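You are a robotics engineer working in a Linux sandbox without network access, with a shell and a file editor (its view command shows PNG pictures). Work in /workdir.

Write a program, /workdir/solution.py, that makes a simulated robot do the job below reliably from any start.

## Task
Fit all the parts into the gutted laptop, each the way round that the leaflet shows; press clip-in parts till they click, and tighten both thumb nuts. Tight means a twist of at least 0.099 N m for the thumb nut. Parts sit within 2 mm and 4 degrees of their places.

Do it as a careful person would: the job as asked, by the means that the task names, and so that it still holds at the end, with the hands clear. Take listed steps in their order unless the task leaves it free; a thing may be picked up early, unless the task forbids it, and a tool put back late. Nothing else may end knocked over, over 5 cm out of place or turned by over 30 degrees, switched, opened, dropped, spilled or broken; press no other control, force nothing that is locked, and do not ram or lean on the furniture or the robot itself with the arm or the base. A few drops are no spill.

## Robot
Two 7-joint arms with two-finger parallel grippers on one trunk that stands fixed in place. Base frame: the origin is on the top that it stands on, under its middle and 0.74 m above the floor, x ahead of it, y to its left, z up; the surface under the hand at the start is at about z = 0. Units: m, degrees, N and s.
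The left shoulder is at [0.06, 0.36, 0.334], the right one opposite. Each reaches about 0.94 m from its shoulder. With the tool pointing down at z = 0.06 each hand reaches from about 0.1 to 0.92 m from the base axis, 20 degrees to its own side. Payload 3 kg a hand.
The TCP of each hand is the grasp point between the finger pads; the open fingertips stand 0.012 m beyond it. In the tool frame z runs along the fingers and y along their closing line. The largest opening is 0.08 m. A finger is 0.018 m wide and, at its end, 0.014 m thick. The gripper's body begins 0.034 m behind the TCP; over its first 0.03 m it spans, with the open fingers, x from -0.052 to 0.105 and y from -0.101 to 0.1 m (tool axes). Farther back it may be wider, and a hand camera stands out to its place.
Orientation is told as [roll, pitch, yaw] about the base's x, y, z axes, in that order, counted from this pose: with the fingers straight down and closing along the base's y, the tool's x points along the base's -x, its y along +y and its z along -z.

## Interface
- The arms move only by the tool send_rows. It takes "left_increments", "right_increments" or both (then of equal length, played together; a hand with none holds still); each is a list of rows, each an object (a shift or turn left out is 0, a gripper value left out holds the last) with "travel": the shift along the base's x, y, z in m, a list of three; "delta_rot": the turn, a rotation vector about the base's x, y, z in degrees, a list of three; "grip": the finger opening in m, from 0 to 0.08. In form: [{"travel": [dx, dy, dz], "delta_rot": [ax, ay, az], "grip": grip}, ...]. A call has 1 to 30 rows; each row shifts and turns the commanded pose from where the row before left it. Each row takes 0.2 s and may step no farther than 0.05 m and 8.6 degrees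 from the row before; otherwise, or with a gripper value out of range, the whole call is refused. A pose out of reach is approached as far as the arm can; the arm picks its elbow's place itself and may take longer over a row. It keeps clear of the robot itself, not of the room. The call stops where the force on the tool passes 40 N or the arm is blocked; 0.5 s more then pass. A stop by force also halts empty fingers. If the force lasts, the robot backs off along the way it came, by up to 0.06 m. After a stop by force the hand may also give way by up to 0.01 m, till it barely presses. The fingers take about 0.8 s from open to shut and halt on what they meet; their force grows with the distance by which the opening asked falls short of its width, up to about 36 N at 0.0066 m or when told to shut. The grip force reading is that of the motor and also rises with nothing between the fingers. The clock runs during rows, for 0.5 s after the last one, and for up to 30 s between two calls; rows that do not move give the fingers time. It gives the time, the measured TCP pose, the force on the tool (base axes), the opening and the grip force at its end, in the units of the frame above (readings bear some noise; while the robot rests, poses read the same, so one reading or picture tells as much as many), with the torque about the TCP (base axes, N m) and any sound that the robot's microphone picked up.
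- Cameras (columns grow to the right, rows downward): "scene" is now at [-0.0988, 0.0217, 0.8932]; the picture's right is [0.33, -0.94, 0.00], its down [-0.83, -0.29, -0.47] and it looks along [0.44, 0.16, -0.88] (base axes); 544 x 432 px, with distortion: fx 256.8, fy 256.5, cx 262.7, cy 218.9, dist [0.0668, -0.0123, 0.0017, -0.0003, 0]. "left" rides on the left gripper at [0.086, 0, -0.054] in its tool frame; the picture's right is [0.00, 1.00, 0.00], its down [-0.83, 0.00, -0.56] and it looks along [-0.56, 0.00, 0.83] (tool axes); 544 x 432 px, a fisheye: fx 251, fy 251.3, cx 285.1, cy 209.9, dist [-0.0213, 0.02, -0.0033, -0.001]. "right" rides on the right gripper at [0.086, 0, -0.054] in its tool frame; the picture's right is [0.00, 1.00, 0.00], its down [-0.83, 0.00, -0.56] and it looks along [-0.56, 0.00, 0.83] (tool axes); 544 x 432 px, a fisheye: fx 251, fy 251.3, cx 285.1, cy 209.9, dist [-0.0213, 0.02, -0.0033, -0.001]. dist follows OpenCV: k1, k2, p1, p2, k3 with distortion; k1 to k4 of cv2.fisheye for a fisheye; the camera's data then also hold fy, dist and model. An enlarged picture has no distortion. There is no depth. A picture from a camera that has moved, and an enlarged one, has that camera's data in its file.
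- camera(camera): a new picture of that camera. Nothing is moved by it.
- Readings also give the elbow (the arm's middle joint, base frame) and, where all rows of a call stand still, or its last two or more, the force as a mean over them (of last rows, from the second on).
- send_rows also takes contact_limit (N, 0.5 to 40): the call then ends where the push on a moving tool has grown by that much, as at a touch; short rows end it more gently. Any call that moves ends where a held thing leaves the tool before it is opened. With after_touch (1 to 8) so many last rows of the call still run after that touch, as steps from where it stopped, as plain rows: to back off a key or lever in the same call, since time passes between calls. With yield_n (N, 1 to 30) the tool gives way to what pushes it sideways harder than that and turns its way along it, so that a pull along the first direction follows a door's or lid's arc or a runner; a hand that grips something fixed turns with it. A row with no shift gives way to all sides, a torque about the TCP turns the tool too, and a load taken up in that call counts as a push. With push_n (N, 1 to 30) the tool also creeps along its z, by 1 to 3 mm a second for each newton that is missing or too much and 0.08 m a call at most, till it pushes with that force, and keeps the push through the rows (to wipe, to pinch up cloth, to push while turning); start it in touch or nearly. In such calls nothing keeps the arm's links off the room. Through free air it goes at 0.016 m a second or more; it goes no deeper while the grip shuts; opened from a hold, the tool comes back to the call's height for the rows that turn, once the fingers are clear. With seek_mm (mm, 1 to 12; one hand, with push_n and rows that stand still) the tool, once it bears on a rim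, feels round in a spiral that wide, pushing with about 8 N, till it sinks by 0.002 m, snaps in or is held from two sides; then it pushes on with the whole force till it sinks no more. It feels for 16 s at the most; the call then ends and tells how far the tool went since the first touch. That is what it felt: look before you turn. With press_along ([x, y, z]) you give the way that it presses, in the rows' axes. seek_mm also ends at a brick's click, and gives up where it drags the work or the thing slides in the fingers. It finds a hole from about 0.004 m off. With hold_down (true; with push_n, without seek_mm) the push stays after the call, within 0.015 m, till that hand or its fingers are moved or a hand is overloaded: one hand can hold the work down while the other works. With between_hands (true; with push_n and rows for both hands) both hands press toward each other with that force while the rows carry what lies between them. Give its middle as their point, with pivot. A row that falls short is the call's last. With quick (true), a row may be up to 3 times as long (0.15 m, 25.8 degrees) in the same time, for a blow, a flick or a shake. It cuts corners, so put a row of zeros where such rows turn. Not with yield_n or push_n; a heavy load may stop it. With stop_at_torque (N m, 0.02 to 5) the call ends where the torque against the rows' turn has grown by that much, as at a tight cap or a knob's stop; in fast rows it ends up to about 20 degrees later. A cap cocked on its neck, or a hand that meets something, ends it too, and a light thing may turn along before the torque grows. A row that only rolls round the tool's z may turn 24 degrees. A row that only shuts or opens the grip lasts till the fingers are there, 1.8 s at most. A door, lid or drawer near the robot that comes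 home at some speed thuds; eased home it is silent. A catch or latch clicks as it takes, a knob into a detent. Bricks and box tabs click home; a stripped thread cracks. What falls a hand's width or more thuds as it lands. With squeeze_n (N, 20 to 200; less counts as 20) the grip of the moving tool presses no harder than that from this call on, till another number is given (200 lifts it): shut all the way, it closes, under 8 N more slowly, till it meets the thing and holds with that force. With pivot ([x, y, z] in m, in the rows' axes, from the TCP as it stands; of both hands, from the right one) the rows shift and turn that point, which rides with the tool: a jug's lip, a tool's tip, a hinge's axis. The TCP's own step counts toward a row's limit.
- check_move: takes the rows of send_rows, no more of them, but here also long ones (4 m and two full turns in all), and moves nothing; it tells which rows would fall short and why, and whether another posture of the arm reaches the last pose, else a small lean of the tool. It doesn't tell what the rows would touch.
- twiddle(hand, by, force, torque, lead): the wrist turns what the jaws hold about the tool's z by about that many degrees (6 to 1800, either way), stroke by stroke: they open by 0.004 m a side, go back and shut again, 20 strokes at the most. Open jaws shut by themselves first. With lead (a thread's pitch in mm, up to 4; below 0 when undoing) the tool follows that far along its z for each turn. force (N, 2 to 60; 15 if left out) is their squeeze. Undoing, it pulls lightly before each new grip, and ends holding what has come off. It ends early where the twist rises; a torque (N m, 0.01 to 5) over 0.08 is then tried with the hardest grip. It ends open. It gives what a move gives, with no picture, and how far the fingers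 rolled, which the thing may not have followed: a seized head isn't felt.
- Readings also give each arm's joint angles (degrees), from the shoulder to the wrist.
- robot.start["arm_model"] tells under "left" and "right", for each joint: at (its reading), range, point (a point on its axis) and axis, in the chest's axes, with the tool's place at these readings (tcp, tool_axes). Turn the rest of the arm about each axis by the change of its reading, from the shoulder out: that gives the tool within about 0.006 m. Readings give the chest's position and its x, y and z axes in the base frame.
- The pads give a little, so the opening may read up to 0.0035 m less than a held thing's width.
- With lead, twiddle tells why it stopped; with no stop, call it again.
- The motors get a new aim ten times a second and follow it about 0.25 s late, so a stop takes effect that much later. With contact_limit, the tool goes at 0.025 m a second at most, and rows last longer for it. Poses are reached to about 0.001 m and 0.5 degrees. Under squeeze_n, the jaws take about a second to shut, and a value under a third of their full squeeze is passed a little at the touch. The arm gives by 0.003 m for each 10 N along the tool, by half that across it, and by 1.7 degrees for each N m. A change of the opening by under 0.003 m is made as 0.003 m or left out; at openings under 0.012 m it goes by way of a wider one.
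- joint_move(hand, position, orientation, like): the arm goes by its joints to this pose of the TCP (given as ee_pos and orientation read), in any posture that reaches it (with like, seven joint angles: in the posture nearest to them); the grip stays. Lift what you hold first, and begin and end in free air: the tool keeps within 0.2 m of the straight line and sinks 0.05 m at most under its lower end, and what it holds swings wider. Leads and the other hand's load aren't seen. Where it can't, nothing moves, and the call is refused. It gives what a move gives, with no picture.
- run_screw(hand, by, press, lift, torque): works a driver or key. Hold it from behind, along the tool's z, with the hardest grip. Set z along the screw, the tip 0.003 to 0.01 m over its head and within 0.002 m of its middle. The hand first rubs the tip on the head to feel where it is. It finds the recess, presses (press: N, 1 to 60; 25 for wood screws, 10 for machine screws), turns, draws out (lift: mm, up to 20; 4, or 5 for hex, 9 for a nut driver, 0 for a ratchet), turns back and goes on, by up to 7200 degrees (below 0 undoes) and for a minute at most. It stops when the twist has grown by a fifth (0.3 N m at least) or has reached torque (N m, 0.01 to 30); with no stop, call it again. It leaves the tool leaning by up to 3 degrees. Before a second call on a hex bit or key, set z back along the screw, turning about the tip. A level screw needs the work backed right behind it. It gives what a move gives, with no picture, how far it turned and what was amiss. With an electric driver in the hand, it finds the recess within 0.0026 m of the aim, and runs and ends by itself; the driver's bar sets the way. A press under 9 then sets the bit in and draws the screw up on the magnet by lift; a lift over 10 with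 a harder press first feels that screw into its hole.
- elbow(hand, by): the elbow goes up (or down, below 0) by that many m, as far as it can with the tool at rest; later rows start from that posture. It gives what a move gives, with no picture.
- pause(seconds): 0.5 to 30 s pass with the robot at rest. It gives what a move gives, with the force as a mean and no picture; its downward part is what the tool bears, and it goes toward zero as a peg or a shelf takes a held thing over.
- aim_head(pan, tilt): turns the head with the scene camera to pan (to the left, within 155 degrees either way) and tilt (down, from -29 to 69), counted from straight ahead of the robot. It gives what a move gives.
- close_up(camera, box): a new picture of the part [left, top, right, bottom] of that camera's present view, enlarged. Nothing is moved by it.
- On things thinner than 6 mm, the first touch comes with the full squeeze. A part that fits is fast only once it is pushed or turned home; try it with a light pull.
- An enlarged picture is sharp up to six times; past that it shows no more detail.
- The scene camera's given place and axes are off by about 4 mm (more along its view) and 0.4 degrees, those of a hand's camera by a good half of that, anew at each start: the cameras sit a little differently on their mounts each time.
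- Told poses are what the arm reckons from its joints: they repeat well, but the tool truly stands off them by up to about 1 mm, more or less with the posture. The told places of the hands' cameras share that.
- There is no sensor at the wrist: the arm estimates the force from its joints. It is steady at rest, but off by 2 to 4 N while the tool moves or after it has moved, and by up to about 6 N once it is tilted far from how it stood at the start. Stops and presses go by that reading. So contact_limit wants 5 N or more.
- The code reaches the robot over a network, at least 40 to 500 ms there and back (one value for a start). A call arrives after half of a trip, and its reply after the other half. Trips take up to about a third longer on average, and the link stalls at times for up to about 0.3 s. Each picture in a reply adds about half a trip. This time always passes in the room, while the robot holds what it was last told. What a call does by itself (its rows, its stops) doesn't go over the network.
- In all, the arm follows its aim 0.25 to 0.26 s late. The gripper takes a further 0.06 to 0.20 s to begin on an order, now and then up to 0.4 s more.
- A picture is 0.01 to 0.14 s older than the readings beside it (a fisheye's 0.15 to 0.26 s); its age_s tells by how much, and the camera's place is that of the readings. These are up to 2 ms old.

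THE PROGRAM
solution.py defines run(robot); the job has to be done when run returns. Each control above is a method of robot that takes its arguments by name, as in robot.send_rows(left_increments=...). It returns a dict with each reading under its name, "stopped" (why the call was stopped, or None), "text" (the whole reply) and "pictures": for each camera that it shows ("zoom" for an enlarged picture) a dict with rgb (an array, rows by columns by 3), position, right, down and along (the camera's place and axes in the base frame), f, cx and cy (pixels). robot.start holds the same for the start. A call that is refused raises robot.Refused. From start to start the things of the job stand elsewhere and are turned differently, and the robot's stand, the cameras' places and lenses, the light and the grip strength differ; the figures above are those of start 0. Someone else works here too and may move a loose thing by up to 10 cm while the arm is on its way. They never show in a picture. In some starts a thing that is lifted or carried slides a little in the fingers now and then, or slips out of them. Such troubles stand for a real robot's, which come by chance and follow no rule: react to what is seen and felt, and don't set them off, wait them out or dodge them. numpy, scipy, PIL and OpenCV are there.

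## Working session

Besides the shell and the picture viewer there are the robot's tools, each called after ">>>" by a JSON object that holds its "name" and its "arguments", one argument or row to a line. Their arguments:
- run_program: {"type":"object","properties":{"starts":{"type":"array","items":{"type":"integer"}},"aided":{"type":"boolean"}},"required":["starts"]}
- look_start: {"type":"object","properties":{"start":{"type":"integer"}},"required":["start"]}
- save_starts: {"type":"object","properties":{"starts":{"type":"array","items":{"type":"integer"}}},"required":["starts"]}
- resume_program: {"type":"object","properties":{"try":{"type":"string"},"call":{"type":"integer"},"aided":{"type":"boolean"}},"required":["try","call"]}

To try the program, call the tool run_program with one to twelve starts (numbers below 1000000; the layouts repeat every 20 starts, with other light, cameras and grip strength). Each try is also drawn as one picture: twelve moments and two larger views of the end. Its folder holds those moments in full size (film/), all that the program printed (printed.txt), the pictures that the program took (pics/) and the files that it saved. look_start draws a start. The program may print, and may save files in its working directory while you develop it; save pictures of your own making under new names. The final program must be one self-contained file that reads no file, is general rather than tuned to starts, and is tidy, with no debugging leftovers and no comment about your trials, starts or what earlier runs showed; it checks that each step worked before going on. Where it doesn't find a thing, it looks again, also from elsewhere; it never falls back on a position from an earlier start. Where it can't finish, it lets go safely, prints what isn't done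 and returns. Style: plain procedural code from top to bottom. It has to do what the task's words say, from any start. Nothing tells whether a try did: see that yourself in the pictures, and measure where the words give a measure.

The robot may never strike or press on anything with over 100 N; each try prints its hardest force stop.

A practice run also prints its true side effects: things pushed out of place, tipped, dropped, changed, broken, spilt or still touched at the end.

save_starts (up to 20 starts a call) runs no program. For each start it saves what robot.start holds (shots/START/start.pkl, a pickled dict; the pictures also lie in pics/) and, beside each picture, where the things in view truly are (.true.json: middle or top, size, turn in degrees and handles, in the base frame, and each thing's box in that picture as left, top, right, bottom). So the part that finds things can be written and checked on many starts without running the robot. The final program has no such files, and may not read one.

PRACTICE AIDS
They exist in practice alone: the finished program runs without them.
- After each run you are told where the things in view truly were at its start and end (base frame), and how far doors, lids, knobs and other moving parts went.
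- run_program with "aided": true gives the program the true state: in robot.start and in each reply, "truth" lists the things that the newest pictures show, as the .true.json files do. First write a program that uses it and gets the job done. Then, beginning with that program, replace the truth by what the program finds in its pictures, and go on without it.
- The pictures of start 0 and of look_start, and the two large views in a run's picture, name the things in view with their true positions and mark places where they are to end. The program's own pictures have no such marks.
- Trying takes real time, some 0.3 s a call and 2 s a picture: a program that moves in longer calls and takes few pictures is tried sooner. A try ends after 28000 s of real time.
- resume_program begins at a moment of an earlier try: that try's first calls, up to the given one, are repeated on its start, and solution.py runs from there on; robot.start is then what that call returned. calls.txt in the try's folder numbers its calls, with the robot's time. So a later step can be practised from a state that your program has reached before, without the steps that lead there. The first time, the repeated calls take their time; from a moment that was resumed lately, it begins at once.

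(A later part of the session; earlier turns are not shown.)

```bash
cd /workdir && wc -l src/*.py && cat whole.py && cat build.sh && cat src/10_base.py && cat src/30_arms.py
```

```text
   89 src/10_base.py
  183 src/20_models.py
  339 src/30_arms.py
  116 src/40_pictures.py
  174 src/50_finding.py
  247 src/60_locating.py
  420 src/70_handling.py
  136 src/90_run.py
 1704 total
import sys; sys.path.insert(0,'/workdir/dev')
from wrap import *
def run(robot): whole(robot)
cat /workdir/src/[0-9]*.py > /workdir/dev/main.py
"""Refit the gutted laptop: find each part with the hand cameras, set it in its place, press it home, tighten the nuts.

A pose is a 4 x 4 matrix in metres. A model is a list of upright prisms, written in millimetres in the thing's own
frame. The laptop's frame has x to the right and y toward the hinges; each part has the same axes once it is fitted.
"""
import heapq
import itertools

import cv2
import numpy as np
from numpy.linalg import inv, norm
from scipy.optimize import least_squares
from scipy.spatial.transform import Rotation

MM = 0.001
DEGREE = np.pi / 180
HANDS = ("left", "right")
TIP = 0.0127        # the fingertips beyond the tool's point


class Trouble(Exception):
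    """A step did not work as it should."""


# ---------------------------------------------------------------- poses

def frame(position=(0, 0, 0), axes=np.eye(3)):
    pose = np.eye(4)
    pose[:3, :3], pose[:3, 3] = axes, position
    return pose


def turn(x=0.0, y=0.0, z=0.0):
    return Rotation.from_euler("xyz", [x, y, z], degrees=True).as_matrix()


def flat(x, y, z, yaw=0.0):
    return frame((x, y, z), turn(z=yaw))


def upright(x, y, z, yaw, lean=0.0):
    """The tool with its fingers down, leaning about its closing line."""
    return frame((x, y, z), turn(y=lean + 180, z=yaw))


def tips_at(x, y, z, yaw, lean=0.0):
    """The tool with the lowest edge of its fingertips at a point."""
    return upright(x, y, z, yaw, lean) @ frame((0.009 * np.sign(lean), 0, -TIP))


def raised(pose, by):
    return frame((0, 0, by)) @ pose


def at_height(pose, height):
    return raised(pose, height - pose[2, 3])


def backed(pose, height):
    """The tool drawn back along its fingers to a height."""
    return pose @ frame((0, 0, (height - pose[2, 3]) / pose[2, 2]))


def nudge(step):
    return frame(step[:3], Rotation.from_rotvec(step[3:]).as_matrix())


def difference(pose):
    return np.r_[pose[:3, 3], Rotation.from_matrix(pose[:3, :3]).as_rotvec()]


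def carry(pose, points):
    return np.asarray(points) @ pose[:3, :3].T + pose[:3, 3]


def heading(pose):
    """The yaw of a thing or of the tool, in degrees."""
    return np.degrees(np.arctan2(-pose[0, 1], pose[1, 1]))


def apart(a, b):
    return norm(a[:2, 3] - b[:2, 3])


def doubt(across, up, tilt, yaw):
    """The covariance of a pose, from millimetres and degrees."""
    return np.diag(np.r_[across * MM, across * MM, up * MM, tilt * DEGREE, tilt * DEGREE, yaw * DEGREE] ** 2)


# ---------------------------------------------------------------- the arms and the room about them

now = {}        # the latest readings
arms = {}       # for each hand: its joints, its camera, what it holds
sounds = []     # what was heard in each move
room = {}       # the table's edges, the leaflet's pose, the pictures of the whole table

CRUISE = 0.07           # the tool's height over all that lies on the table
OVER_ALL = 0.36         # the tool's height over the leaflet, too
KEPT_CLEAR = 0.02       # the robot keeps so far from itself
REST = np.array([0, -45, 0, 110, 0, 115, -45.0])    # the arm drawn up over its own foot
TUCKED = (-65, 0, 145, 0, 100)                      # its middle joints when it has to get round the head's pole
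PLAIN, FLIPPED = (0, 20, -20), (140, 152, 120)      # how far the wrist swings round the tool; flipped, it gets nearer
SLACK = np.array([0.15 * MM] * 3 + [0.35 * DEGREE] * 2 + [0.25 * DEGREE])       # less than this, the joints stick
HAND_BALLS = np.array([
    *((0, y, -0.061, 0.032) for y in (-0.072, -0.036, 0, 0.036, 0.072)), (0.093, 0, -0.066, 0.019),
    (0.06, 0, -0.08, 0.024), *((-0.031, y, -0.052, 0.023) for y in (-0.012, 0.012)),
    (0, -0.03, 0, 0.01), (0, 0.03, 0, 0.01),
    (0, 0, -0.12, 0.051), (0.03, 0, -0.125, 0.046), (0, 0, -0.18, 0.05), (0, 0, -0.25, 0.055)])


def learn_arms(start):
    chest = frame(start["chest position"], np.array(start["chest axes"]).T)
    for hand in HANDS:
        model = start["arm_model"][hand]
        axes = np.array(model["axis"]) @ chest[:3, :3].T
        tool = frame(model["tcp"], Rotation.from_matrix(np.array(model["tool_axes"]).T).as_matrix())
        arms[hand] = {"at": np.array(model["at"]), "range": np.array(model["range"]), "tool": chest @ tool,
                      "points": carry(chest, model["point"]), "axes": axes / norm(axes, axis=1)[:, None],
                      "lens": start["pictures"][hand], "mount": np.eye(4), "level": 0.0,
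                      "true": False, "load": None, "parked": False, "trail": []}
        arms[hand]["resting"] = balls(hand, REST)


def other(hand):
    return HANDS[hand == "left"]


def tool_pose(hand):
    return frame(now[hand + "_ee_pos"], turn(*now[hand + "_orientation"]) @ turn(y=180))


def posture(hand):
    return np.array(now[hand + "_joint angles"])


def bearing_of(hand, point):
    x, y = point[:2] - arms[hand]["points"][0, :2]
    return np.degrees(np.arctan2(y, x))


def chain(hand, joints):
    """A point on each joint, each joint's axis, and the tool's pose."""
    arm = arms[hand]
    turns = Rotation.from_rotvec(arm["axes"] * (joints - arm["at"])[:, None], degrees=True).as_matrix()
    axes, shift, points, ways = np.eye(3), np.zeros(3), np.empty((7, 3)), np.empty((7, 3))
    for k, point in enumerate(arm["points"]):
        points[k], ways[k] = axes @ point + shift, axes @ arm["axes"][k]
        axes = axes @ turns[k]
        shift = points[k] - axes @ point
    return points, ways, frame(shift, axes) @ arm["tool"]


def solve(hand, pose, joints):
    """The joint angles near the given ones that reach the pose, with the last joint left as it is."""
    joints, (low, high) = np.array(joints, float), arms[hand]["range"].T
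    for _ in range(20):
        points, ways, tool = chain(hand, joints)
        miss = np.r_[pose[:3, 3] - tool[:3, 3], 0.3 * difference(pose @ inv(tool))[3:]]
        if norm(miss) < 0.3 * MM:
            return joints if (joints > low + 2).all() and (joints < high - 2).all() and joints[3] > 45 else None
        slope = np.c_[np.cross(ways, tool[:3, 3] - points), 0.3 * ways].T[:, :6]
        step = np.degrees(np.linalg.solve(slope.T @ slope + (1e-5 + 0.02 * miss @ miss) * np.eye(6), slope.T @ miss))
        joints[:6] += step * min(1, 25 / np.abs(step).max())
    return None


def balls(hand, joints):
    """Balls (x, y, z, radius) that cover the arm: the foot and shoulder first, the hand and its load last."""
    (_, shoulder, upper, elbow, wrist, _, _), ways, tool = chain(hand, joints)
    links = [*((shoulder * (1, 1, s), 0.0855) for s in (0.12, 0.23, 0.35)), (shoulder * (1, 1, 0.65), 0.075),
             *((shoulder + s * ways[1], 0.075) for s in (-0.055, 0.055)), ((shoulder + upper) / 2, 0.07),
             *((elbow + s * ways[3], 0.075) for s in (-0.045, 0.045)), (wrist - 0.3 * ways[4] * mirror(hand), 0.07),
             *((wrist - s * ways[4] * mirror(hand), 0.085) for s in (0.1, 0.2)),
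             *((wrist + s * ways[5], 0.062) for s in (-0.06, 0.06))]
    own = HAND_BALLS if arms[hand]["load"] is None else np.vstack([HAND_BALLS, arms[hand]["load"]["balls"]])
    return np.vstack([[(*centre, radius) for centre, radius in links], np.c_[carry(tool, own[:, :3]), own[:, 3]]])


def mirror(hand):
    return np.sign(arms[hand]["axes"][0, 2])


def outside(*gaps):
    """The distance from a body, given the distances from its faces."""
    return norm(np.maximum(gaps, 0), axis=0) + np.minimum(np.max(gaps, axis=0), 0)


def room_gap(points):
    """How far each point is from the walls, the bench behind, the head with its leaning pole, and the leaflet."""
    x, y, z = points.T
    gaps = [room["back"] - x, room["left"] - y, y - room["right"], outside(x - room["front"] + 0.14, z - 0.25),
            np.hypot(x + 0.2 * z - 0.005, y) - 0.035, outside(np.hypot(x + 0.15, y) - 0.14, 0.8 - z),
            outside(np.hypot(x, y) - 0.058, z - 0.042),
            outside(np.abs(x + 0.026) - 0.098, np.abs(y) - 0.029, np.abs(z - 0.096) - 0.013)]
    if "leaflet" in room:
        along, behind, _ = carry(inv(room["leaflet"]), points).T
        gaps.append(outside(np.abs(along) - LEAFLET / 2 - 2 * MM, np.maximum(0.485 * z - 0.875 * behind - 0.006, z - 0.28)))
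    else:
        gaps.append(outside(0.35 - x, z - 0.3))
    return np.min(gaps, axis=0)


def between(some, others):
    return (norm(some[:, None, :3] - others[:, :3], axis=2) - some[:, None, 3] - others[:, 3]).min()


def clearance(hand, joints, beside):
    """The least gap between the arm and the room, its own foot and shoulder, or the balls beside it."""
    own = balls(hand, joints)
    fold = 175 - joints[3] - 20 * max(0, np.sin(mirror(hand) * joints[4] * DEGREE))
    near = (room_gap(own[6:, :3]) - own[6:, 3]).min()
    own[6:14 + len(HAND_BALLS), 3] += KEPT_CLEAR
    return min(near, between(own[12:], own[:3]), between(own[12:], own[3:6]) + 0.008, between(own[6:], beside), 0.005 * fold)


def hand_gap(pose, opening=0.04):
    """The least gap between the hand and the room or the space that the robot keeps clear about the arms' feet."""
    fingers = [(x, side * (opening / 2 + y), TIP - 0.004, 0.004) for x in (-0.005, 0.005) for y in (0.004, 0.01)
               for side in (1, -1)]
    own, feet = np.vstack([HAND_BALLS, fingers]), np.vstack([arms[hand]["resting"][:3] for hand in HANDS])
    own[:, :3] = carry(pose, own[:, :3])
    return min((room_gap(own[:, :3]) - own[:, 3]).min(), between(own, feet) - KEPT_CLEAR)


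def postures(hand, pose, swings=PLAIN + FLIPPED, then=None, spare=-2 * MM):
    """The postures, the plainest first, that reach the pose and go on to the next while the other arm rests."""
    x, y, _ = pose[:3, 3] - arms[hand]["points"][0]
    bearing, side, (low, high) = np.degrees(np.arctan2(y, x)), mirror(hand), arms[hand]["range"][6]
    way = [pose] if then is None else [pose, pose @ nudge(difference(inv(pose) @ then) / 2), then]
    if np.hypot(x, y) > 0.9 or any(hand_gap(stop) < spare for stop in way[::-1]):
        return
    for swing in swings:
        roll, out = (side * (bearing - heading(pose) + swing) - low) % 360 + low, swing / 140
        if low + 8 < roll < high - 8 and (swing in PLAIN or np.hypot(x, y) < 0.36):
            found = [[side * (bearing + 10 * out), 10, -15 * side * out, 140 + 18 * abs(out), -147 * side * out,
                      30 - 38 * abs(out), roll]]
            for stop in way:
                found.append(solve(hand, stop, found[-1]))
                if found[-1] is None or clearance(hand, found[-1], arms[other(hand)]["resting"]) < spare:
                    break
            else:
                yield found[1]


def underside(hand, joints):
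    own = balls(hand, joints)[12:]
    return (own[:, 2] - own[:, 3]).min()


def leg(hand, start, end, beside, least, splits=3):
    """The postures that lead from one to another without sinking, swinging up or leaving less room, or None."""
    first, middle, last = (chain(hand, joints)[2] for joints in (start, (start + end) / 2, end))
    sag = (first[2, 3] + last[2, 3]) / 2 - middle[2, 3]
    if splits and abs(end[4] - start[4]) < 60 and abs(sag) > (0.008 if min(first[2, 3], last[2, 3]) < 0.15 else 0.015):
        level = solve(hand, raised(middle, sag), (start + end) / 2)
        if level is not None:
            half = leg(hand, start, level, beside, least, splits - 1)
            rest = half and leg(hand, level, end, beside, least, splits - 1)
            return rest and half + rest
    lowest = min(0.04, underside(hand, start), underside(hand, end)) - 3 * MM
    for share in np.linspace(1, 0, int(np.abs(end - start).max() / 4) + 2)[:-1]:
        joints = start + share * (end - start)
        if underside(hand, joints) < lowest or clearance(hand, joints, beside) < least:
            return None
    return [end]


def route(hand, start, goal, beside):
    """The shortest way found to a posture: straight, or by way of postures that are drawn in or raised."""
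    least = min(0.0, clearance(hand, start, beside) - MM, clearance(hand, goal, beside) - MM)
    straight = leg(hand, start, goal, beside, least)
    if straight:
        return straight
    stops, foot = [(start, 0), (goal, 0)], arms[hand]["points"][0]
    for end in (start, goal):
        tool = chain(hand, end)[2]
        own = bearing_of(hand, tool[:3, 3])
        for height, share in itertools.product({max(tool[2, 3], z) for z in (CRUISE, 0.15, OVER_ALL + 0.03)}, (1, 0.5)):
            place = foot[:2] + 0.36 * np.array([np.cos(share * own * DEGREE), np.sin(share * own * DEGREE)])
            found = [solve(hand, upright(*place, height, share * own - mirror(hand) * roll),
                           [mirror(hand) * share * own, 10, 0, 140, 0, 30, roll]) for roll in (start[6], goal[6])]
            lifted = solve(hand, at_height(tool, height), end)
            found += [] if lifted is None else [lifted * (share, 1, 1, 1, 1, 1, 1)]
            stops += [(joints, 20 + 400 * height) for joints in found if joints is not None]
        stops += [(np.r_[first, TUCKED, roll], 200) for first in (0, end[0], mirror(hand) * own) for roll in (end[6], -180)]
    stops[2:] = [stop for stop in stops[2:] if clearance(hand, stop[0], beside) > 0]
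    queue, ways = [(0.0, 0, 0)], {}
    while queue:
        cost, to, since = heapq.heappop(queue)
        way = None if to in ways else leg(hand, stops[since][0], stops[to][0], beside, least) if to else []
        if way is not None:
            ways[to] = ways.get(since, []) + way
            if to == 1:
                return ways[to]
            for k, (joints, toll) in enumerate(stops):
                heapq.heappush(queue, (cost + toll + norm(joints - stops[to][0]), k, to))
    return None


def has_way(hand, pose, then=None):
    return any(route(hand, REST, joints, arms[other(hand)]["resting"]) for joints in postures(hand, pose, then=then))


# ---------------------------------------------------------------- moves

def send(robot, hand, rows, **options):
    now.update(robot.send_rows(**{hand + "_increments": rows}, **options))
    arms[hand]["parked"] = False
    sounds.append(str(now.pop("heard", "")))
    return now["stopped"]


def rows_to(hand, pose, pace=0.03):
    tool = tool_pose(hand)
    shift, spin = pose[:3, 3] - tool[:3, 3], np.degrees(difference(pose @ inv(tool))[3:])
    count = min(28, int(max(norm(shift) / pace, norm(spin) / 7)) + 1)
    return [{"travel": (shift / count).tolist(), "delta_rot": (spin / count).tolist()}] * count


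def glide(robot, hand, pose, pace=0.03):
    """Move the tool in a straight line through free air."""
    for _ in range(3):
        if send(robot, hand, rows_to(hand, pose, pace) + [{}]):
            raise Trouble(f"the {hand} hand was stopped: {now['stopped']}")
        if norm(tool_pose(hand)[:3, 3] - pose[:3, 3]) < 3 * MM:
            return
    raise Trouble(f"the {hand} hand fell short of its aim")


def lower(robot, hand, pose, step=2.5 * MM, steer=True):
    """Lower the tool in small steps, held to the pose's line, till it is there or is held up; give the height left."""
    asked = tool_pose(hand)[2, 3]
    while True:
        tool = tool_pose(hand)
        left, lag = tool[2, 3] - pose[2, 3], tool[2, 3] - asked
        if lag > 2.5 * MM:
            send(robot, hand, [{"travel": [0, 0, (lag - 0.5 * MM) / 2]}] * 2)
        if left < 0.25 * MM or lag > 2.5 * MM:
            return left
        down = max(min(left, step), 0.5 * MM)
        asked -= down
        miss = steer * np.r_[pose[:2, 3] - tool[:2, 3], 0, difference(pose @ inv(tool))[3:]]
        miss *= 0.8 * (np.abs(miss) > SLACK)
        aim = frame(tool[:3, 3] + miss[:3] - (0, 0, down), nudge(miss)[:3, :3] @ tool[:3, :3])
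        if send(robot, hand, rows_to(hand, aim, MM) + [{}]):
            return tool_pose(hand)[2, 3] - pose[2, 3]


def force(hand):
    return np.array(now[hand + "_contact_force"])


def snapped(since):
    return any("snap" in sound or "click" in sound for sound in sounds[since:])


def push(robot, hand, rest, most, since):
    """Bear down bit by bit, easing any load from the side, till something has snapped or the force is reached."""
    start = tool_pose(hand)[2, 3]
    while not snapped(since) and start - tool_pose(hand)[2, 3] < 6 * MM:
        load = force(hand) - rest
        step = np.r_[0.07 * MM * load[:2], -np.clip((most - load[2]) * 0.3, 0.5, 1.6) * MM]
        if load[2] > most or send(robot, hand, [{"travel": (step / 2).tolist()}] * 2 + [{}] * 2):
            break
    level, load = tool_pose(hand)[2, 3], force(hand)[2] - rest[2]
    send(robot, hand, [{"travel": [0, 0, 0.1 * MM * max(load, 0) + MM]}] * 3)
    return level


def grip(robot, hand, opening):
    send(robot, hand, [{"grip": float(np.clip(opening, 0, 0.08))}, {}])
    return now[hand + "_finger_gap"]


def swing(robot, hand, joints, pose=None, splits=3):
    """Go to a posture by the joints, in shorter steps where the robot refuses the whole; tell whether it went."""
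    pose = chain(hand, joints)[2] if pose is None else pose
    angles = Rotation.from_matrix(pose[:3, :3] @ turn(y=180)).as_euler("xyz", degrees=True)
    before = posture(hand)
    try:
        now.update(robot.joint_move(hand=hand, position=pose[:3, 3].tolist(), orientation=angles.tolist(),
                                    like=joints.tolist()))
    except robot.Refused:
        return splits > 0 and swing(robot, hand, (before + joints) / 2, None, splits - 1) \
            and swing(robot, hand, joints, pose, splits - 1)
    arms[hand].update(parked=False, trail=arms[hand]["trail"][-20:] + [before])
    if now["stopped"]:
        raise Trouble(f"the {hand} arm was stopped: {now['stopped']}")
    return True


def rise(robot, hand):
    if tool_pose(hand)[2, 3] < CRUISE - 5 * MM:
        glide(robot, hand, backed(tool_pose(hand), CRUISE), pace=0.015)


def follow(robot, hand, joints, pose=None):
    way = route(hand, posture(hand), joints, balls(other(hand), posture(other(hand))))
    return way and all(swing(robot, hand, stop) for stop in way[:-1]) and swing(robot, hand, joints, pose)


def park(robot, hand):
    """Draw the arm up over its foot, going back the way it came as far as need be."""
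    if not arms[hand]["parked"]:
        rise(robot, hand)
        trail = arms[hand]["trail"]
        while not follow(robot, hand, REST):
            if not trail:
                raise Trouble(f"the {hand} arm cannot get out of the way")
            swing(robot, hand, trail.pop())
        arms[hand].update(parked=True, trail=[])


def go(robot, hand, poses, then=None):
    """Go to the first of these poses to which there is a clear way, in a posture that can go on to the next."""
    park(robot, other(hand))
    rise(robot, hand)
    for afresh in (False, True):
        goals = ((pose, joints) for swings, pose in itertools.product((PLAIN, FLIPPED), poses)
                 for joints in postures(hand, pose, swings, then))
        for pose, joints in itertools.islice(goals, 3 if afresh else 20):
            if afresh and route(hand, REST, joints, arms[other(hand)]["resting"]):
                park(robot, hand)
            if follow(robot, hand, joints, pose):
                return pose
    raise Trouble(f"the {hand} hand has no clear way to its aim")
```

```bash
cd /workdir && cat src/70_handling.py
```

```text
# ---------------------------------------------------------------- choosing how to take a part

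step = {"failed": []}       # the step in hand: the hands' poses that failed, who has put the part in its seat


def spare_depth(kind, tip):
    """By how much fingertips may stay over their aim and still hold the part."""
    return min(4, SIDES.get(kind, MODELS[kind][0]["high"] / MM) - tip - 1) * MM


def grips(kind):
    """Each way to hold a part while it is fitted: the tool's pose on the part, the width, how early to let go."""
    leans = (0,) if kind == "thumb nut" else (0, 15, -15) if kind in CARDS else (0, 15, -15, 28)
    for rank, (x, y, line, width, tip, early) in enumerate(GRIPS[kind]):
        for flip, lean in itertools.product((0, 180), leans):
            tool = flat(x * MM, y * MM, tip * MM, flip + 90 * (line == "x"))
            yield {"cost": 2 * min(rank, 1) + rank / 2 + abs(lean) / 5, "exact": True, "early": early * MM,
                   "tool": tool @ tips_at(4 * MM * np.sign(lean), 0, 0, 0, lean), "spare": spare_depth(kind, tip),
                   "width": width * MM, "opening": (width + (8 if kind == "main board" else 12)) * MM}


def rough_grips(kind):
    """Ways to hold a part just to move it: leaning, by its very end, or with one finger sweeping it to the other."""
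    for x, y, wide, deep, tip in HANDLES[kind]:
        small, thin = max(wide, deep) < 21 and len(HANDLES[kind]) == 1, kind in CARDS
        for yaw, lean, (along, aside) in itertools.product(
                range(0, 360, 15), (0, 15, -15) if thin else (0, 15, -15, 28, -24, -33, 38, 46),
                ((0, 0), (0.5, 0), (-0.5, 0), (1, 0), (-1, 0), (0, 0.5), (0, -0.5), (0, 1), (0, -1))):
            length, width = np.abs(turn(z=yaw)[:2, :2]) @ (wide, deep) * MM
            askew = 0 if kind in ROUND else 45 - abs(yaw % 90 - 45)
            reach = length / 2 - (0.012 if length > 0.06 else 2 * MM if lean or thin else -2 * MM)
            if kind in ROUND:
                width, reach = wide * MM, 3 * MM
            if width < 0.069 and not (thin and aside) and askew <= (45 * small if not along else 0) + 15 * (length < 0.06):
                slack = abs(aside) * (0.068 - width)
                tool = flat(x * MM, y * MM, tip * MM, yaw) @ tips_at(
                    along * reach + 4 * MM * np.sign(lean), np.sign(aside) * slack / 2, 0, 0, lean)
                yield {"cost": abs(lean) / 10 + 3 * along ** 2 + 4 * abs(aside) + askew / 10, "exact": False,
                       "tool": tool, "spare": spare_depth(kind, tip), "width": width, "opening": width + 0.012 + slack}


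def touches(kind, leans):
    """Ways to set the shut fingertips on a thing's top."""
    x, y, top, wide, deep = np.array(TOPS[kind]) * MM
    for yaw, lean, dx, dy in itertools.product(range(0, 360, 30), leans, (0, 1, -1), (0, 1, -1)):
        yield {"cost": abs(lean) / 8 + 3 * abs(dx) + 3 * abs(dy), "spare": 0, "opening": 0,
               "tool": tips_at(x + dx * wide, y + dy * deep, top, yaw, lean)}


def for_either_hand(holds):
    return sorted(((hold["cost"] + 0.5 * arms[hand]["parked"], hand, hold) for hold in holds for hand in HANDS),
                  key=lambda option: option[0])


def narrowed(kind, options):
    """The same options for a part that lies among other things, with the fingers barely open as well."""
    margin = (2.4 if kind in HEMMED_IN else 4) * MM
    narrow = [(cost + 1.5, hand, dict(hold, opening=hold["width"] + margin)) for cost, hand, hold in options
              if hold["opening"] < hold["width"] + 0.013]
    return sorted(options + narrow, key=lambda option: option[0])


def variants(kind, pose):
    return [pose @ flat(0, 0, 0, spin) for spin in range(0, 360, ALIKE_AFTER.get(kind, 360))]


def undersides(tool, opening):
    """Points under the open fingertips, and under the hand's body where that comes as low."""
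    tips = [(x, side * (opening / 2 + y), TIP) for x in (-0.008, 0, 0.008) for y in (0, 0.004, 0.008, 0.013)
            for side in (1, -1)]
    body = carry(tool, HAND_BALLS[:9, :3])[:, None] + HAND_BALLS[:9, 3, None, None] * np.array(
        [(0, 0, -1), (0.7, 0, -0.7), (-0.7, 0, -0.7), (0, 0.7, -0.7), (0, -0.7, -0.7)])
    return np.vstack([carry(tool, tips), body.reshape(-1, 3)])


def effort(hand, pose, hover, opening):
    """How awkward it is to come down to a pose; infinite where the hand cannot."""
    gap = hand_gap(pose, opening)
    joints = next(postures(hand, hover, then=pose, spare=0), None) if gap > 0 else None
    if joints is None:
        return np.inf
    beyond = np.maximum(0, [(abs(joints[0]) - 100) / 10, (50 - joints[3]) / 10, (joints[3] - 160) / 8, 8 - gap / MM])
    return abs(joints[4]) / 50 + abs(joints[6] + 45) / 300 + beyond.sum()


def setback(hand, tool):
    """The cost of a pose of the tool for being like those that have failed in this step."""
    misses = [(who, difference(inv(tool) @ failed)) for who, failed in step["failed"]]
    return sum((3 + 3 * (who == hand)) * max(0, 1 - norm(miss[:3]) / 0.04 - norm(miss[3:]) / 0.8) for who, miss in misses)


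def hindrance(kind, part, hold, view):
    """The cost of what is under the hand in a grip, as far as it is known or seen."""
    tool = part @ hold["tool"]
    points = undersides(tool, hold["opening"])
    blocked = (ground_at(points) + laptop["pose"][2, 3] - points[:, 2])[in_laptop(points)].max(initial=0)
    cost = blocked / MM + 10 * (blocked > hold["spare"] + MM)
    low = points[(points[:, 2] < 0.018) & ~within(kind, part, points, 3 * MM)]
    if view and len(low) and part[2, 3] < 5 * MM:
        bare = sample(likeness(view, TABLE), project(view, low * (1, 1, 0)) / 2, outside=0.5)
        cost += 0.8 * np.sum(1 - np.minimum(1, 2 * bare))
    return cost


def seatings(kind, seat, pose):
    """The grips with which each hand can set the part in its seat, with the laptop at this pose: (cost, hand, grip)."""
    found = []
    for cost, hand, hold in for_either_hand(grips(kind)):
        tool = pose @ seat @ hold["tool"]
        cost += effort(hand, tool, at_height(tool, CRUISE), hold["width"] + 4 * MM) + setback(hand, tool) / 2
        if np.isfinite(cost) and arms[hand]["true"]:
            found.append((cost, hand, hold))
    return sorted(found, key=lambda option: option[0])


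def best_plan(kind, parts, options, view=None, limit=np.inf):
    """The cheapest of the options (cost, hand, grip) on any of the part's like poses: (cost, hand, part, grip)."""
    best = limit, None, None, None
    for (cost, hand, hold), part in itertools.product(options, parts):
        tool = part @ hold["tool"]
        if cost < best[0] - 0.3:
            cost += hindrance(kind, part, hold, view) + setback(hand, tool)
        if cost < best[0] - 0.3:
            cost += effort(hand, tool, backed(tool, CRUISE), hold["opening"])
        if cost < best[0] - 0.3 and has_way(hand, backed(tool, CRUISE), tool):
            best = cost, hand, part, hold
    return best


def clear_place(robot, hand, kind, hold, options):
    """A pose on the bare table where this hand can lay the part, and from which it can then be fitted; or None."""
    low, high = corners(MODELS[kind]).min(0), corners(MODELS[kind]).max(0)
    foot = np.array(list(itertools.product(*np.linspace(low, high, 7).T[:2], [0])))
    middle = np.mean([arms[h]["points"][0, 1] for h in (hand, options[0][1])])
    areas = [np.array([0.38, y, 0]) for y in np.arange(room["right"] + 0.2, room["left"] - 0.15, 0.2)]
    for area in sorted(areas, key=lambda a: abs(a[1] - middle))[:6]:
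        view = None if in_laptop(area, -0.05) else look_over(robot, area, OVER_ALL, 0.3)
        if not view:
            continue
        grid = np.dstack(np.meshgrid(*[np.arange(-0.3, 0.3, 0.004)] * 2, 0)) + area
        bare = sample(np.uint8((likeness(view, TABLE) > 0.3) & (view["hidden"][::2, ::2] == 0)), project(view, grid) / 2)
        away = 0.004 * cv2.distanceTransform(np.pad(cv2.medianBlur(bare, 3), 1), cv2.DIST_L2, 3)[1:-1, 1:-1]
        spots, places = sorted(grid[::7, ::7][away[::7, ::7] > 0.03], key=lambda s: norm(s - area)), []
        for spot, yaw in itertools.product(spots, range(0, 360, 45)):
            place = flat(spot[0], spot[1], arms[hand]["level"], yaw) @ frame(-foot.mean(0))
            covered = carry(place, foot)
            if sample(away, (covered - grid[0, 0])[:, :2] / 0.004).min() > 0.025 and elbow_room(covered) > 0.04:
                places.append(place)
        for place in places[:300]:
            if best_plan(kind, [place], [(0, hand, hold)], view, 3)[1] \
                    and best_plan(kind, [place], options, view, options[0][0] + 3)[1]:
                return place
    return None


# ---------------------------------------------------------------- taking and setting down a part

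def view_of(robot, hand, kind, pose):
    middle = carry(pose, corners(MODELS[kind]).mean(0))
    return with_backdrop(picture_of(robot, hand, middle, 1.15 * radius(MODELS[kind]) + 0.012))


def pick(robot, hand, kind, part, hold):
    """Look at the part from above and from the grip's own side, close on it, and lift it."""
    def aim(height):
        tool = part @ hold["tool"]
        return backed(tool, tool[2, 3] + height)

    step["failed"].append((hand, aim(0)))
    hover = backed(aim(0), CRUISE + 0.01)
    go(robot, hand, [at_height(hover @ frame((-ahead, 0, 0)), hover[2, 3]) for ahead in (0.06, 0.03, 0, -0.03)])
    grip(robot, hand, hold["opening"] + 0.02)
    view = view_of(robot, hand, kind, part)
    part, spread, share = settle(kind, part, view)
    if share < 0.35 or not search(kind, view, part, 2 * MM, 2):
        step["failed"][-1] = None, aim(0)
        raise Trouble(f"the {kind} is not where it was")
    go(robot, hand, [backed(aim(0), CRUISE)], aim(0))
    glide(robot, hand, aim(0.026), pace=0.015)
    lower(robot, hand, aim(0.016), 10 * MM)
    part, spread, share = fit(MODELS[kind], part, spread + DRIFT, view_of(robot, hand, kind, part), 1.5 * MM)
    if share < 0.3 and hold["exact"]:
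        raise Trouble(f"the {kind} is not where it was")
    grip(robot, hand, hold["opening"])
    if lower(robot, hand, aim(0), 3.5 * MM) > hold["spare"]:
        raise Trouble(f"the fingers met something on their way to the {kind}")
    grip(robot, hand, hold["width"] + 1.5 * MM)
    grip(robot, hand, hold["width"] - 2 * MM)
    gap = grip(robot, hand, 0)
    if gap < 5 * MM or hold["exact"] and not -4.5 * MM < gap - hold["width"] < 1.5 * MM:
        grip(robot, hand, hold["opening"])
        raise Trouble(f"the fingers did not close on the {kind}")
    in_hand = inv(tool_pose(hand)) @ part
    rim = carry(in_hand, corners(MODELS[kind]))
    rim = rim[np.argmax(rim @ np.array(list(itertools.product((-1, 1), repeat=3))).T, axis=0)]
    arms[hand]["load"] = dict(hold, kind=kind, taken=in_hand, pose=in_hand, home=tool_pose(hand), gap=gap,
                              balls=np.c_[rim, np.full(8, 4 * MM)])
    seen[kind].pop(0)
    glide(robot, hand, backed(tool_pose(hand), tool_pose(hand)[2, 3] + 0.012), pace=0.004)
    rise(robot, hand)
    check_load(robot, hand)
    step["failed"].pop()


def play(in_hand, *sigmas):
    """The covariance of a held part's pose, from millimetres and degrees along the tool's axes at the fingertips."""
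    back, arm = in_hand[:3, :3].T, np.cross(np.eye(3), in_hand[:3, 3] - (0, 0, TIP))
    change = np.block([[back, -back @ arm], [0 * back, back]]) * np.multiply(sigmas, [MM] * 3 + [DEGREE] * 3)
    return change @ change.T


def holding(hand):
    load = arms[hand]["load"]
    return load is not None and now[hand + "_finger_gap"] > max(2 * MM, load["gap"] - (4 * MM if load["exact"] else 1))


def check_load(robot, hand):
    """See how the part sits in the fingers: as it was taken, shifted by their closing, or slid."""
    load, tool = arms[hand]["load"], tool_pose(hand)
    if not holding(hand):
        raise Trouble(f"the {load['kind']} has slipped out")
    if not load["exact"]:
        return
    view, tried = view_of(robot, hand, load["kind"], tool @ load["taken"]), []
    for sigmas, reach, handicap in (((0.15, 0.3, 0.15, 0.5, 0.3, 0.4), 0.7, 0), ((0.2, 0.8, 0.4, 3, 0.5, 1.5), 2, 0.07),
                                    ((1.5, 0.8, 3, 3, 8, 1.5), 4, 0.25)):
        pose, _, share = fit(MODELS[load["kind"]], tool @ load["taken"], play(load["taken"], *sigmas), view, reach * MM)
        tried.append((share - handicap, handicap, inv(tool) @ pose))
    share, changed, load["pose"] = max(tried, key=lambda t: t[0])
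    if share < 0.25 or tilt(load["tool"] @ load["pose"]) > 7:
        raise Trouble(f"the {load['kind']} has slid too far in the fingers")
    if changed:
        load["taken"] = load["pose"]


def check_laptop(robot, hand, point, spread, covered=()):
    """Measure the laptop's pose from where the hand is; give the covariance."""
    camera, load = carry(tool_pose(hand), CAMERA[:3, 3]), arms[hand]["load"]
    view = picture_of(robot, hand, point + 0.3 * (camera - point) * (1, 1, 0), 0.12)
    for shape in MODELS[load["kind"]][:3] if load else []:
        hide(view, carry(tool_pose(hand) @ load["pose"], corners([shape])), 5)
    return measure_laptop(view, spread, covered)


def set_in(robot, hand, seat, resting):
    """Carry the held part over its seat, line it up by sight, and lower it till it rests; give how high it stays."""
    load = arms[hand]["load"]

    def aim(height):
        tool = laptop["pose"] @ seat @ inv(load["pose"])
        askew = np.degrees(np.arcsin(tool[2, 1])) * (load["kind"] in CARDS)
        return raised(tool @ frame((0, 0, TIP), turn(x=askew)) @ frame((0, 0, -TIP)), height)

    def line_up(unsure):
        check_load(robot, hand)
        return check_laptop(robot, hand, (laptop["pose"] @ seat)[:3, 3], unsure) + DRIFT

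    step["failed"].append((hand, laptop["pose"] @ seat @ load["tool"]))
    go(robot, hand, [at_height(aim(0), CRUISE)], aim(0))
    unsure = line_up(doubt(1.5, 0.6, 0.15, 0.3))
    glide(robot, hand, aim(0.03), pace=0.01)
    lower(robot, hand, aim(0.022), 4 * MM)
    unsure = line_up(unsure)
    lower(robot, hand, aim(0.011), 4 * MM)
    for x, y in np.array([(0, 0), (0, 0), (0.8, 0), (-0.8, 0), (0, 0.8), (0, -0.8)]) * MM:
        unsure = line_up(unsure)
        lower(robot, hand, frame((x, y, 0)) @ aim(max(4 * MM, resting + 1.5 * MM)), 1.5 * MM)
        left = lower(robot, hand, aim(load["early"]), 1.5 * MM, steer=False) + load["early"]
        if left < resting:
            return left
        glide(robot, hand, raised(tool_pose(hand), 0.013 - left), pace=0.004)
    laptop["lost"] = True
    raise Trouble(f"the {load['kind']} does not go into its place")


def let_go(robot, hand, room_to_open):
    grip(robot, hand, max(0.015, arms[hand]["load"]["width"] + 2 * room_to_open))
    arms[hand]["load"] = None
    glide(robot, hand, raised(tool_pose(hand), 0.018), pace=0.006)


def lay_down(robot, hand, tool):
    """Lower the held part till it stands, with the tool at this pose, and leave it there."""
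    load = arms[hand]["load"]
    go(robot, hand, [backed(tool, CRUISE)], tool)
    glide(robot, hand, backed(tool, tool[2, 3] + 0.016), pace=0.01)
    lower(robot, hand, tool)
    seen[load["kind"]].insert(0, (1, tool_pose(hand) @ load["pose"]))
    let_go(robot, hand, 4 * MM)


def come_down(robot, kind, pose, holds):
    """Bring a hand's shut fingertips just over their place in the handiest of these holds: (hand, the tool's pose)."""
    _, hand, _, hold = best_plan(kind, [pose], for_either_hand(holds))
    if not hand:
        raise Trouble(f"no hand can touch the {kind}")
    tool = pose @ hold["tool"]
    step["failed"].append((hand, tool))
    go(robot, hand, [backed(tool, CRUISE)], tool)
    grip(robot, hand, 0)
    glide(robot, hand, backed(tool, tool[2, 3] + 0.014), pace=0.015)
    lower(robot, hand, backed(tool, tool[2, 3] + 6 * MM), 4 * MM)
    return hand, tool


def press(robot, kind, place):
    """Press a part in its place; tell whether it is home."""
    hand, tool = come_down(robot, kind, laptop["pose"] @ place, touches(kind, (0, 15, -15, 28)))
    rest = force(hand)
    lower(robot, hand, raised(tool, -2.5 * MM), steer=False)
    gap = push(robot, hand, rest, 32 if kind in CLIP_IN else 12, step["heard"]) - tool[2, 3]
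    glide(robot, hand, backed(tool, tool[2, 3] + 0.02), pace=0.01)
    return snapped(step["heard"]) if kind in CLIP_IN else gap < 1.5 * MM


def elbow_room(points):
    """How far the nearest of these points is from the room's things and from the arms' feet."""
    feet = np.array([arms[hand]["points"][0, :2] for hand in HANDS])
    return min(room_gap(points).min(), norm(points[:, None, :2] - feet, axis=2).min() - 0.09)


def draw_out(robot, kind, part):
    """Bear on a part that cannot be gripped where it lies and draw it toward the open table."""
    def crowding(shift):
        points = carry(frame(shift) @ part, corners(MODELS[kind]))
        return -elbow_room(points) - elbow_room(points.mean(0, keepdims=True)) + 0.1 * in_laptop(points, 0.01).any()

    hand, tool = come_down(robot, kind, part, touches(kind, (0, 15, -15, 28, -24, -33, 38, 46)))
    lower(robot, hand, raised(tool, -2.5 * MM), steer=False)
    for shift in sorted((turn(z=way) @ (0.05, 0, 0) for way in range(0, 360, 20)), key=crowding)[:6]:
        joints = solve(hand, frame(shift) @ tool, posture(hand))
        if joints is not None and min(hand_gap(frame(share * shift) @ tool, 0) for share in (0.2, 0.5, 1)) > 0:
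            send(robot, hand, rows_to(hand, frame(shift) @ tool_pose(hand), 3 * MM), push_n=10, press_along=[0, 0, -1])
            break
    send(robot, hand, [{"travel": [0, 0, 6 * MM]}] * 3)
    rise(robot, hand)


def hooks(way):
    """Ways to set the shut fingertips inside the laptop's wall that leads when it slides this way."""
    wall = np.abs(turn(z=way)[:2, 0]) @ MODELS["laptop"][0]["rim"].max(0)
    for aside, flip in itertools.product((0.019, -0.019), (0, 180)):
        yield {"cost": 0, "spare": 0, "opening": 0, "tool": flat(0, 0, 0, way) @ tips_at(wall - 0.016, aside, 0.014, flip)}


def slide_laptop(robot, steps):
    """Slide the laptop a little, over bare table, where that makes the seats of these steps easier to reach."""
    view, start = find_laptop(robot), laptop["pose"]
    rim = carry(start, edge_points([block(0, 0, 345, 235, 0, 0, FLOOR)])[::10, :3])

    def hardship(shift):
        swept = np.vstack([rim + share * shift for share in (0.5, 1)])
        bare = sample(likeness(view, TABLE), project(view, swept[~in_laptop(swept, 0.008)]) / 2) if shift.any() else 1
        costs = [seatings(kind, seat, frame(shift) @ start) for kind, seat in steps]
        return sum(c[0][0] if c else 30 for c in costs) + 25 * np.sum(bare < 0.15) / len(rim) \
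            + 100 * (elbow_room(rim + shift) < min(0.005, elbow_room(rim)))

    best = hardship(np.zeros(3)) - 2, None, None
    for way, far in itertools.product(range(0, 360, 90), (SLIDE, 0.6 * SLIDE)):
        shift = turn(z=heading(start) + way) @ (far, 0, 0)
        holds = [hold for hold in hooks(way) if hand_gap(frame(1.1 * shift) @ start @ hold["tool"], 0) > 0]
        if norm(laptop["slid"] + shift) < 1.1 * SLIDE and best_plan("laptop", [start], for_either_hand(holds), None, 6)[1]:
            best = min(best, (hardship(shift), shift, holds), key=lambda option: option[0])
    _, shift, holds = best
    if holds:
        hand, tool = come_down(robot, "laptop", start, holds)
        if lower(robot, hand, tool) > 2 * MM:
            raise Trouble("the fingers do not get behind the laptop's wall")
        laptop["lost"], way = True, shift / norm(shift)
        for _ in range(8):
            gone = (tool_pose(hand) - tool)[:3, 3] @ way - 4 * MM
            if gone < norm(shift) - 3 * MM:
                send(robot, hand, rows_to(hand, frame((norm(shift) - gone) * way) @ tool_pose(hand), 2 * MM) + [{}])
        laptop["slid"] += gone * way
        send(robot, hand, [{"travel": (-2 * MM * way).tolist()}] * (1 if now["stopped"] else 4))
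        rise(robot, hand)
        find_laptop(robot)


def screw_down(robot, hand, left):
    """Run the nut down its stud, of which so much is left, and tighten it; tell whether the twist was reached."""
    send(robot, hand, [{"delta_rot": [0, 0, -10]}] * 9)
    arms[hand]["load"], to_go = None, 360 * (left / PITCH + 2)
    while to_go > 0 and not now["stopped"]:
        now.update(robot.twiddle(hand=hand, by=float(np.clip(to_go, 120, 720)), lead=PITCH / MM, torque=TIGHT))
        to_go -= max(now["fingers rolled"], 120)
    reached = "torque" in str(now["stopped"])
    now.update(robot.twiddle(hand=hand, by=120, lead=PITCH / MM, torque=1.25 * TIGHT))
    glide(robot, hand, raised(tool_pose(hand), 0.018), pace=0.006)
    return reached


def tighten_again(robot, seat, place):
    """Come down over a nut that stands on its stud and go on turning it; tell whether the twist was reached."""
    nut = laptop["pose"] @ frame(place[:3, 3])
    _, hand, _, hold = best_plan("thumb nut", [nut], for_either_hand(grips("thumb nut")))
    if not hand:
        raise Trouble("no hand reaches the thumb nut")
    tool = nut @ hold["tool"]
    go(robot, hand, [at_height(tool, CRUISE)], tool)
    grip(robot, hand, hold["width"] + 8 * MM)
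    lower(robot, hand, tool)
    return screw_down(robot, hand, max(0, place[2, 3] - seat[2, 3]))


def inspect(robot, hand, kind, seat, over):
    """Where the part lies in the laptop, if that is in its seat and about so far over it; else None."""
    point, expected = (laptop["pose"] @ seat)[:3, 3], raised(seat, over)
    for turned in heading(tool_pose(hand)) - bearing_of(hand, point) + np.array([0, 120]):
        overlook(robot, hand, point, 0.1, turned)
        grip(robot, hand, 0.06)
        check_laptop(robot, hand, point, doubt(1.2, 0.6, 0.15, 0.3), moved(MODELS[kind], expected, False))
        view = view_of(robot, hand, kind, laptop["pose"] @ expected)
        tried = [fit(MODELS[kind], laptop["pose"] @ raised(expected, more), doubt(1.5, 0.7, 1.5, 2), view, 2 * MM)
                 for more in ((0, 3 * MM, 6 * MM) if kind == "thumb nut" else (0,))]
        pose, _, share = max(tried, key=lambda t: t[2] - 20 * t[0][2, 3])
        place = inv(laptop["pose"]) @ pose
        if share > 0.42 and apart(place, seat) < 1.7 * MM and abs(heading(place)) < 3.5 and tilt(place) < 6:
            return place
    return None
```

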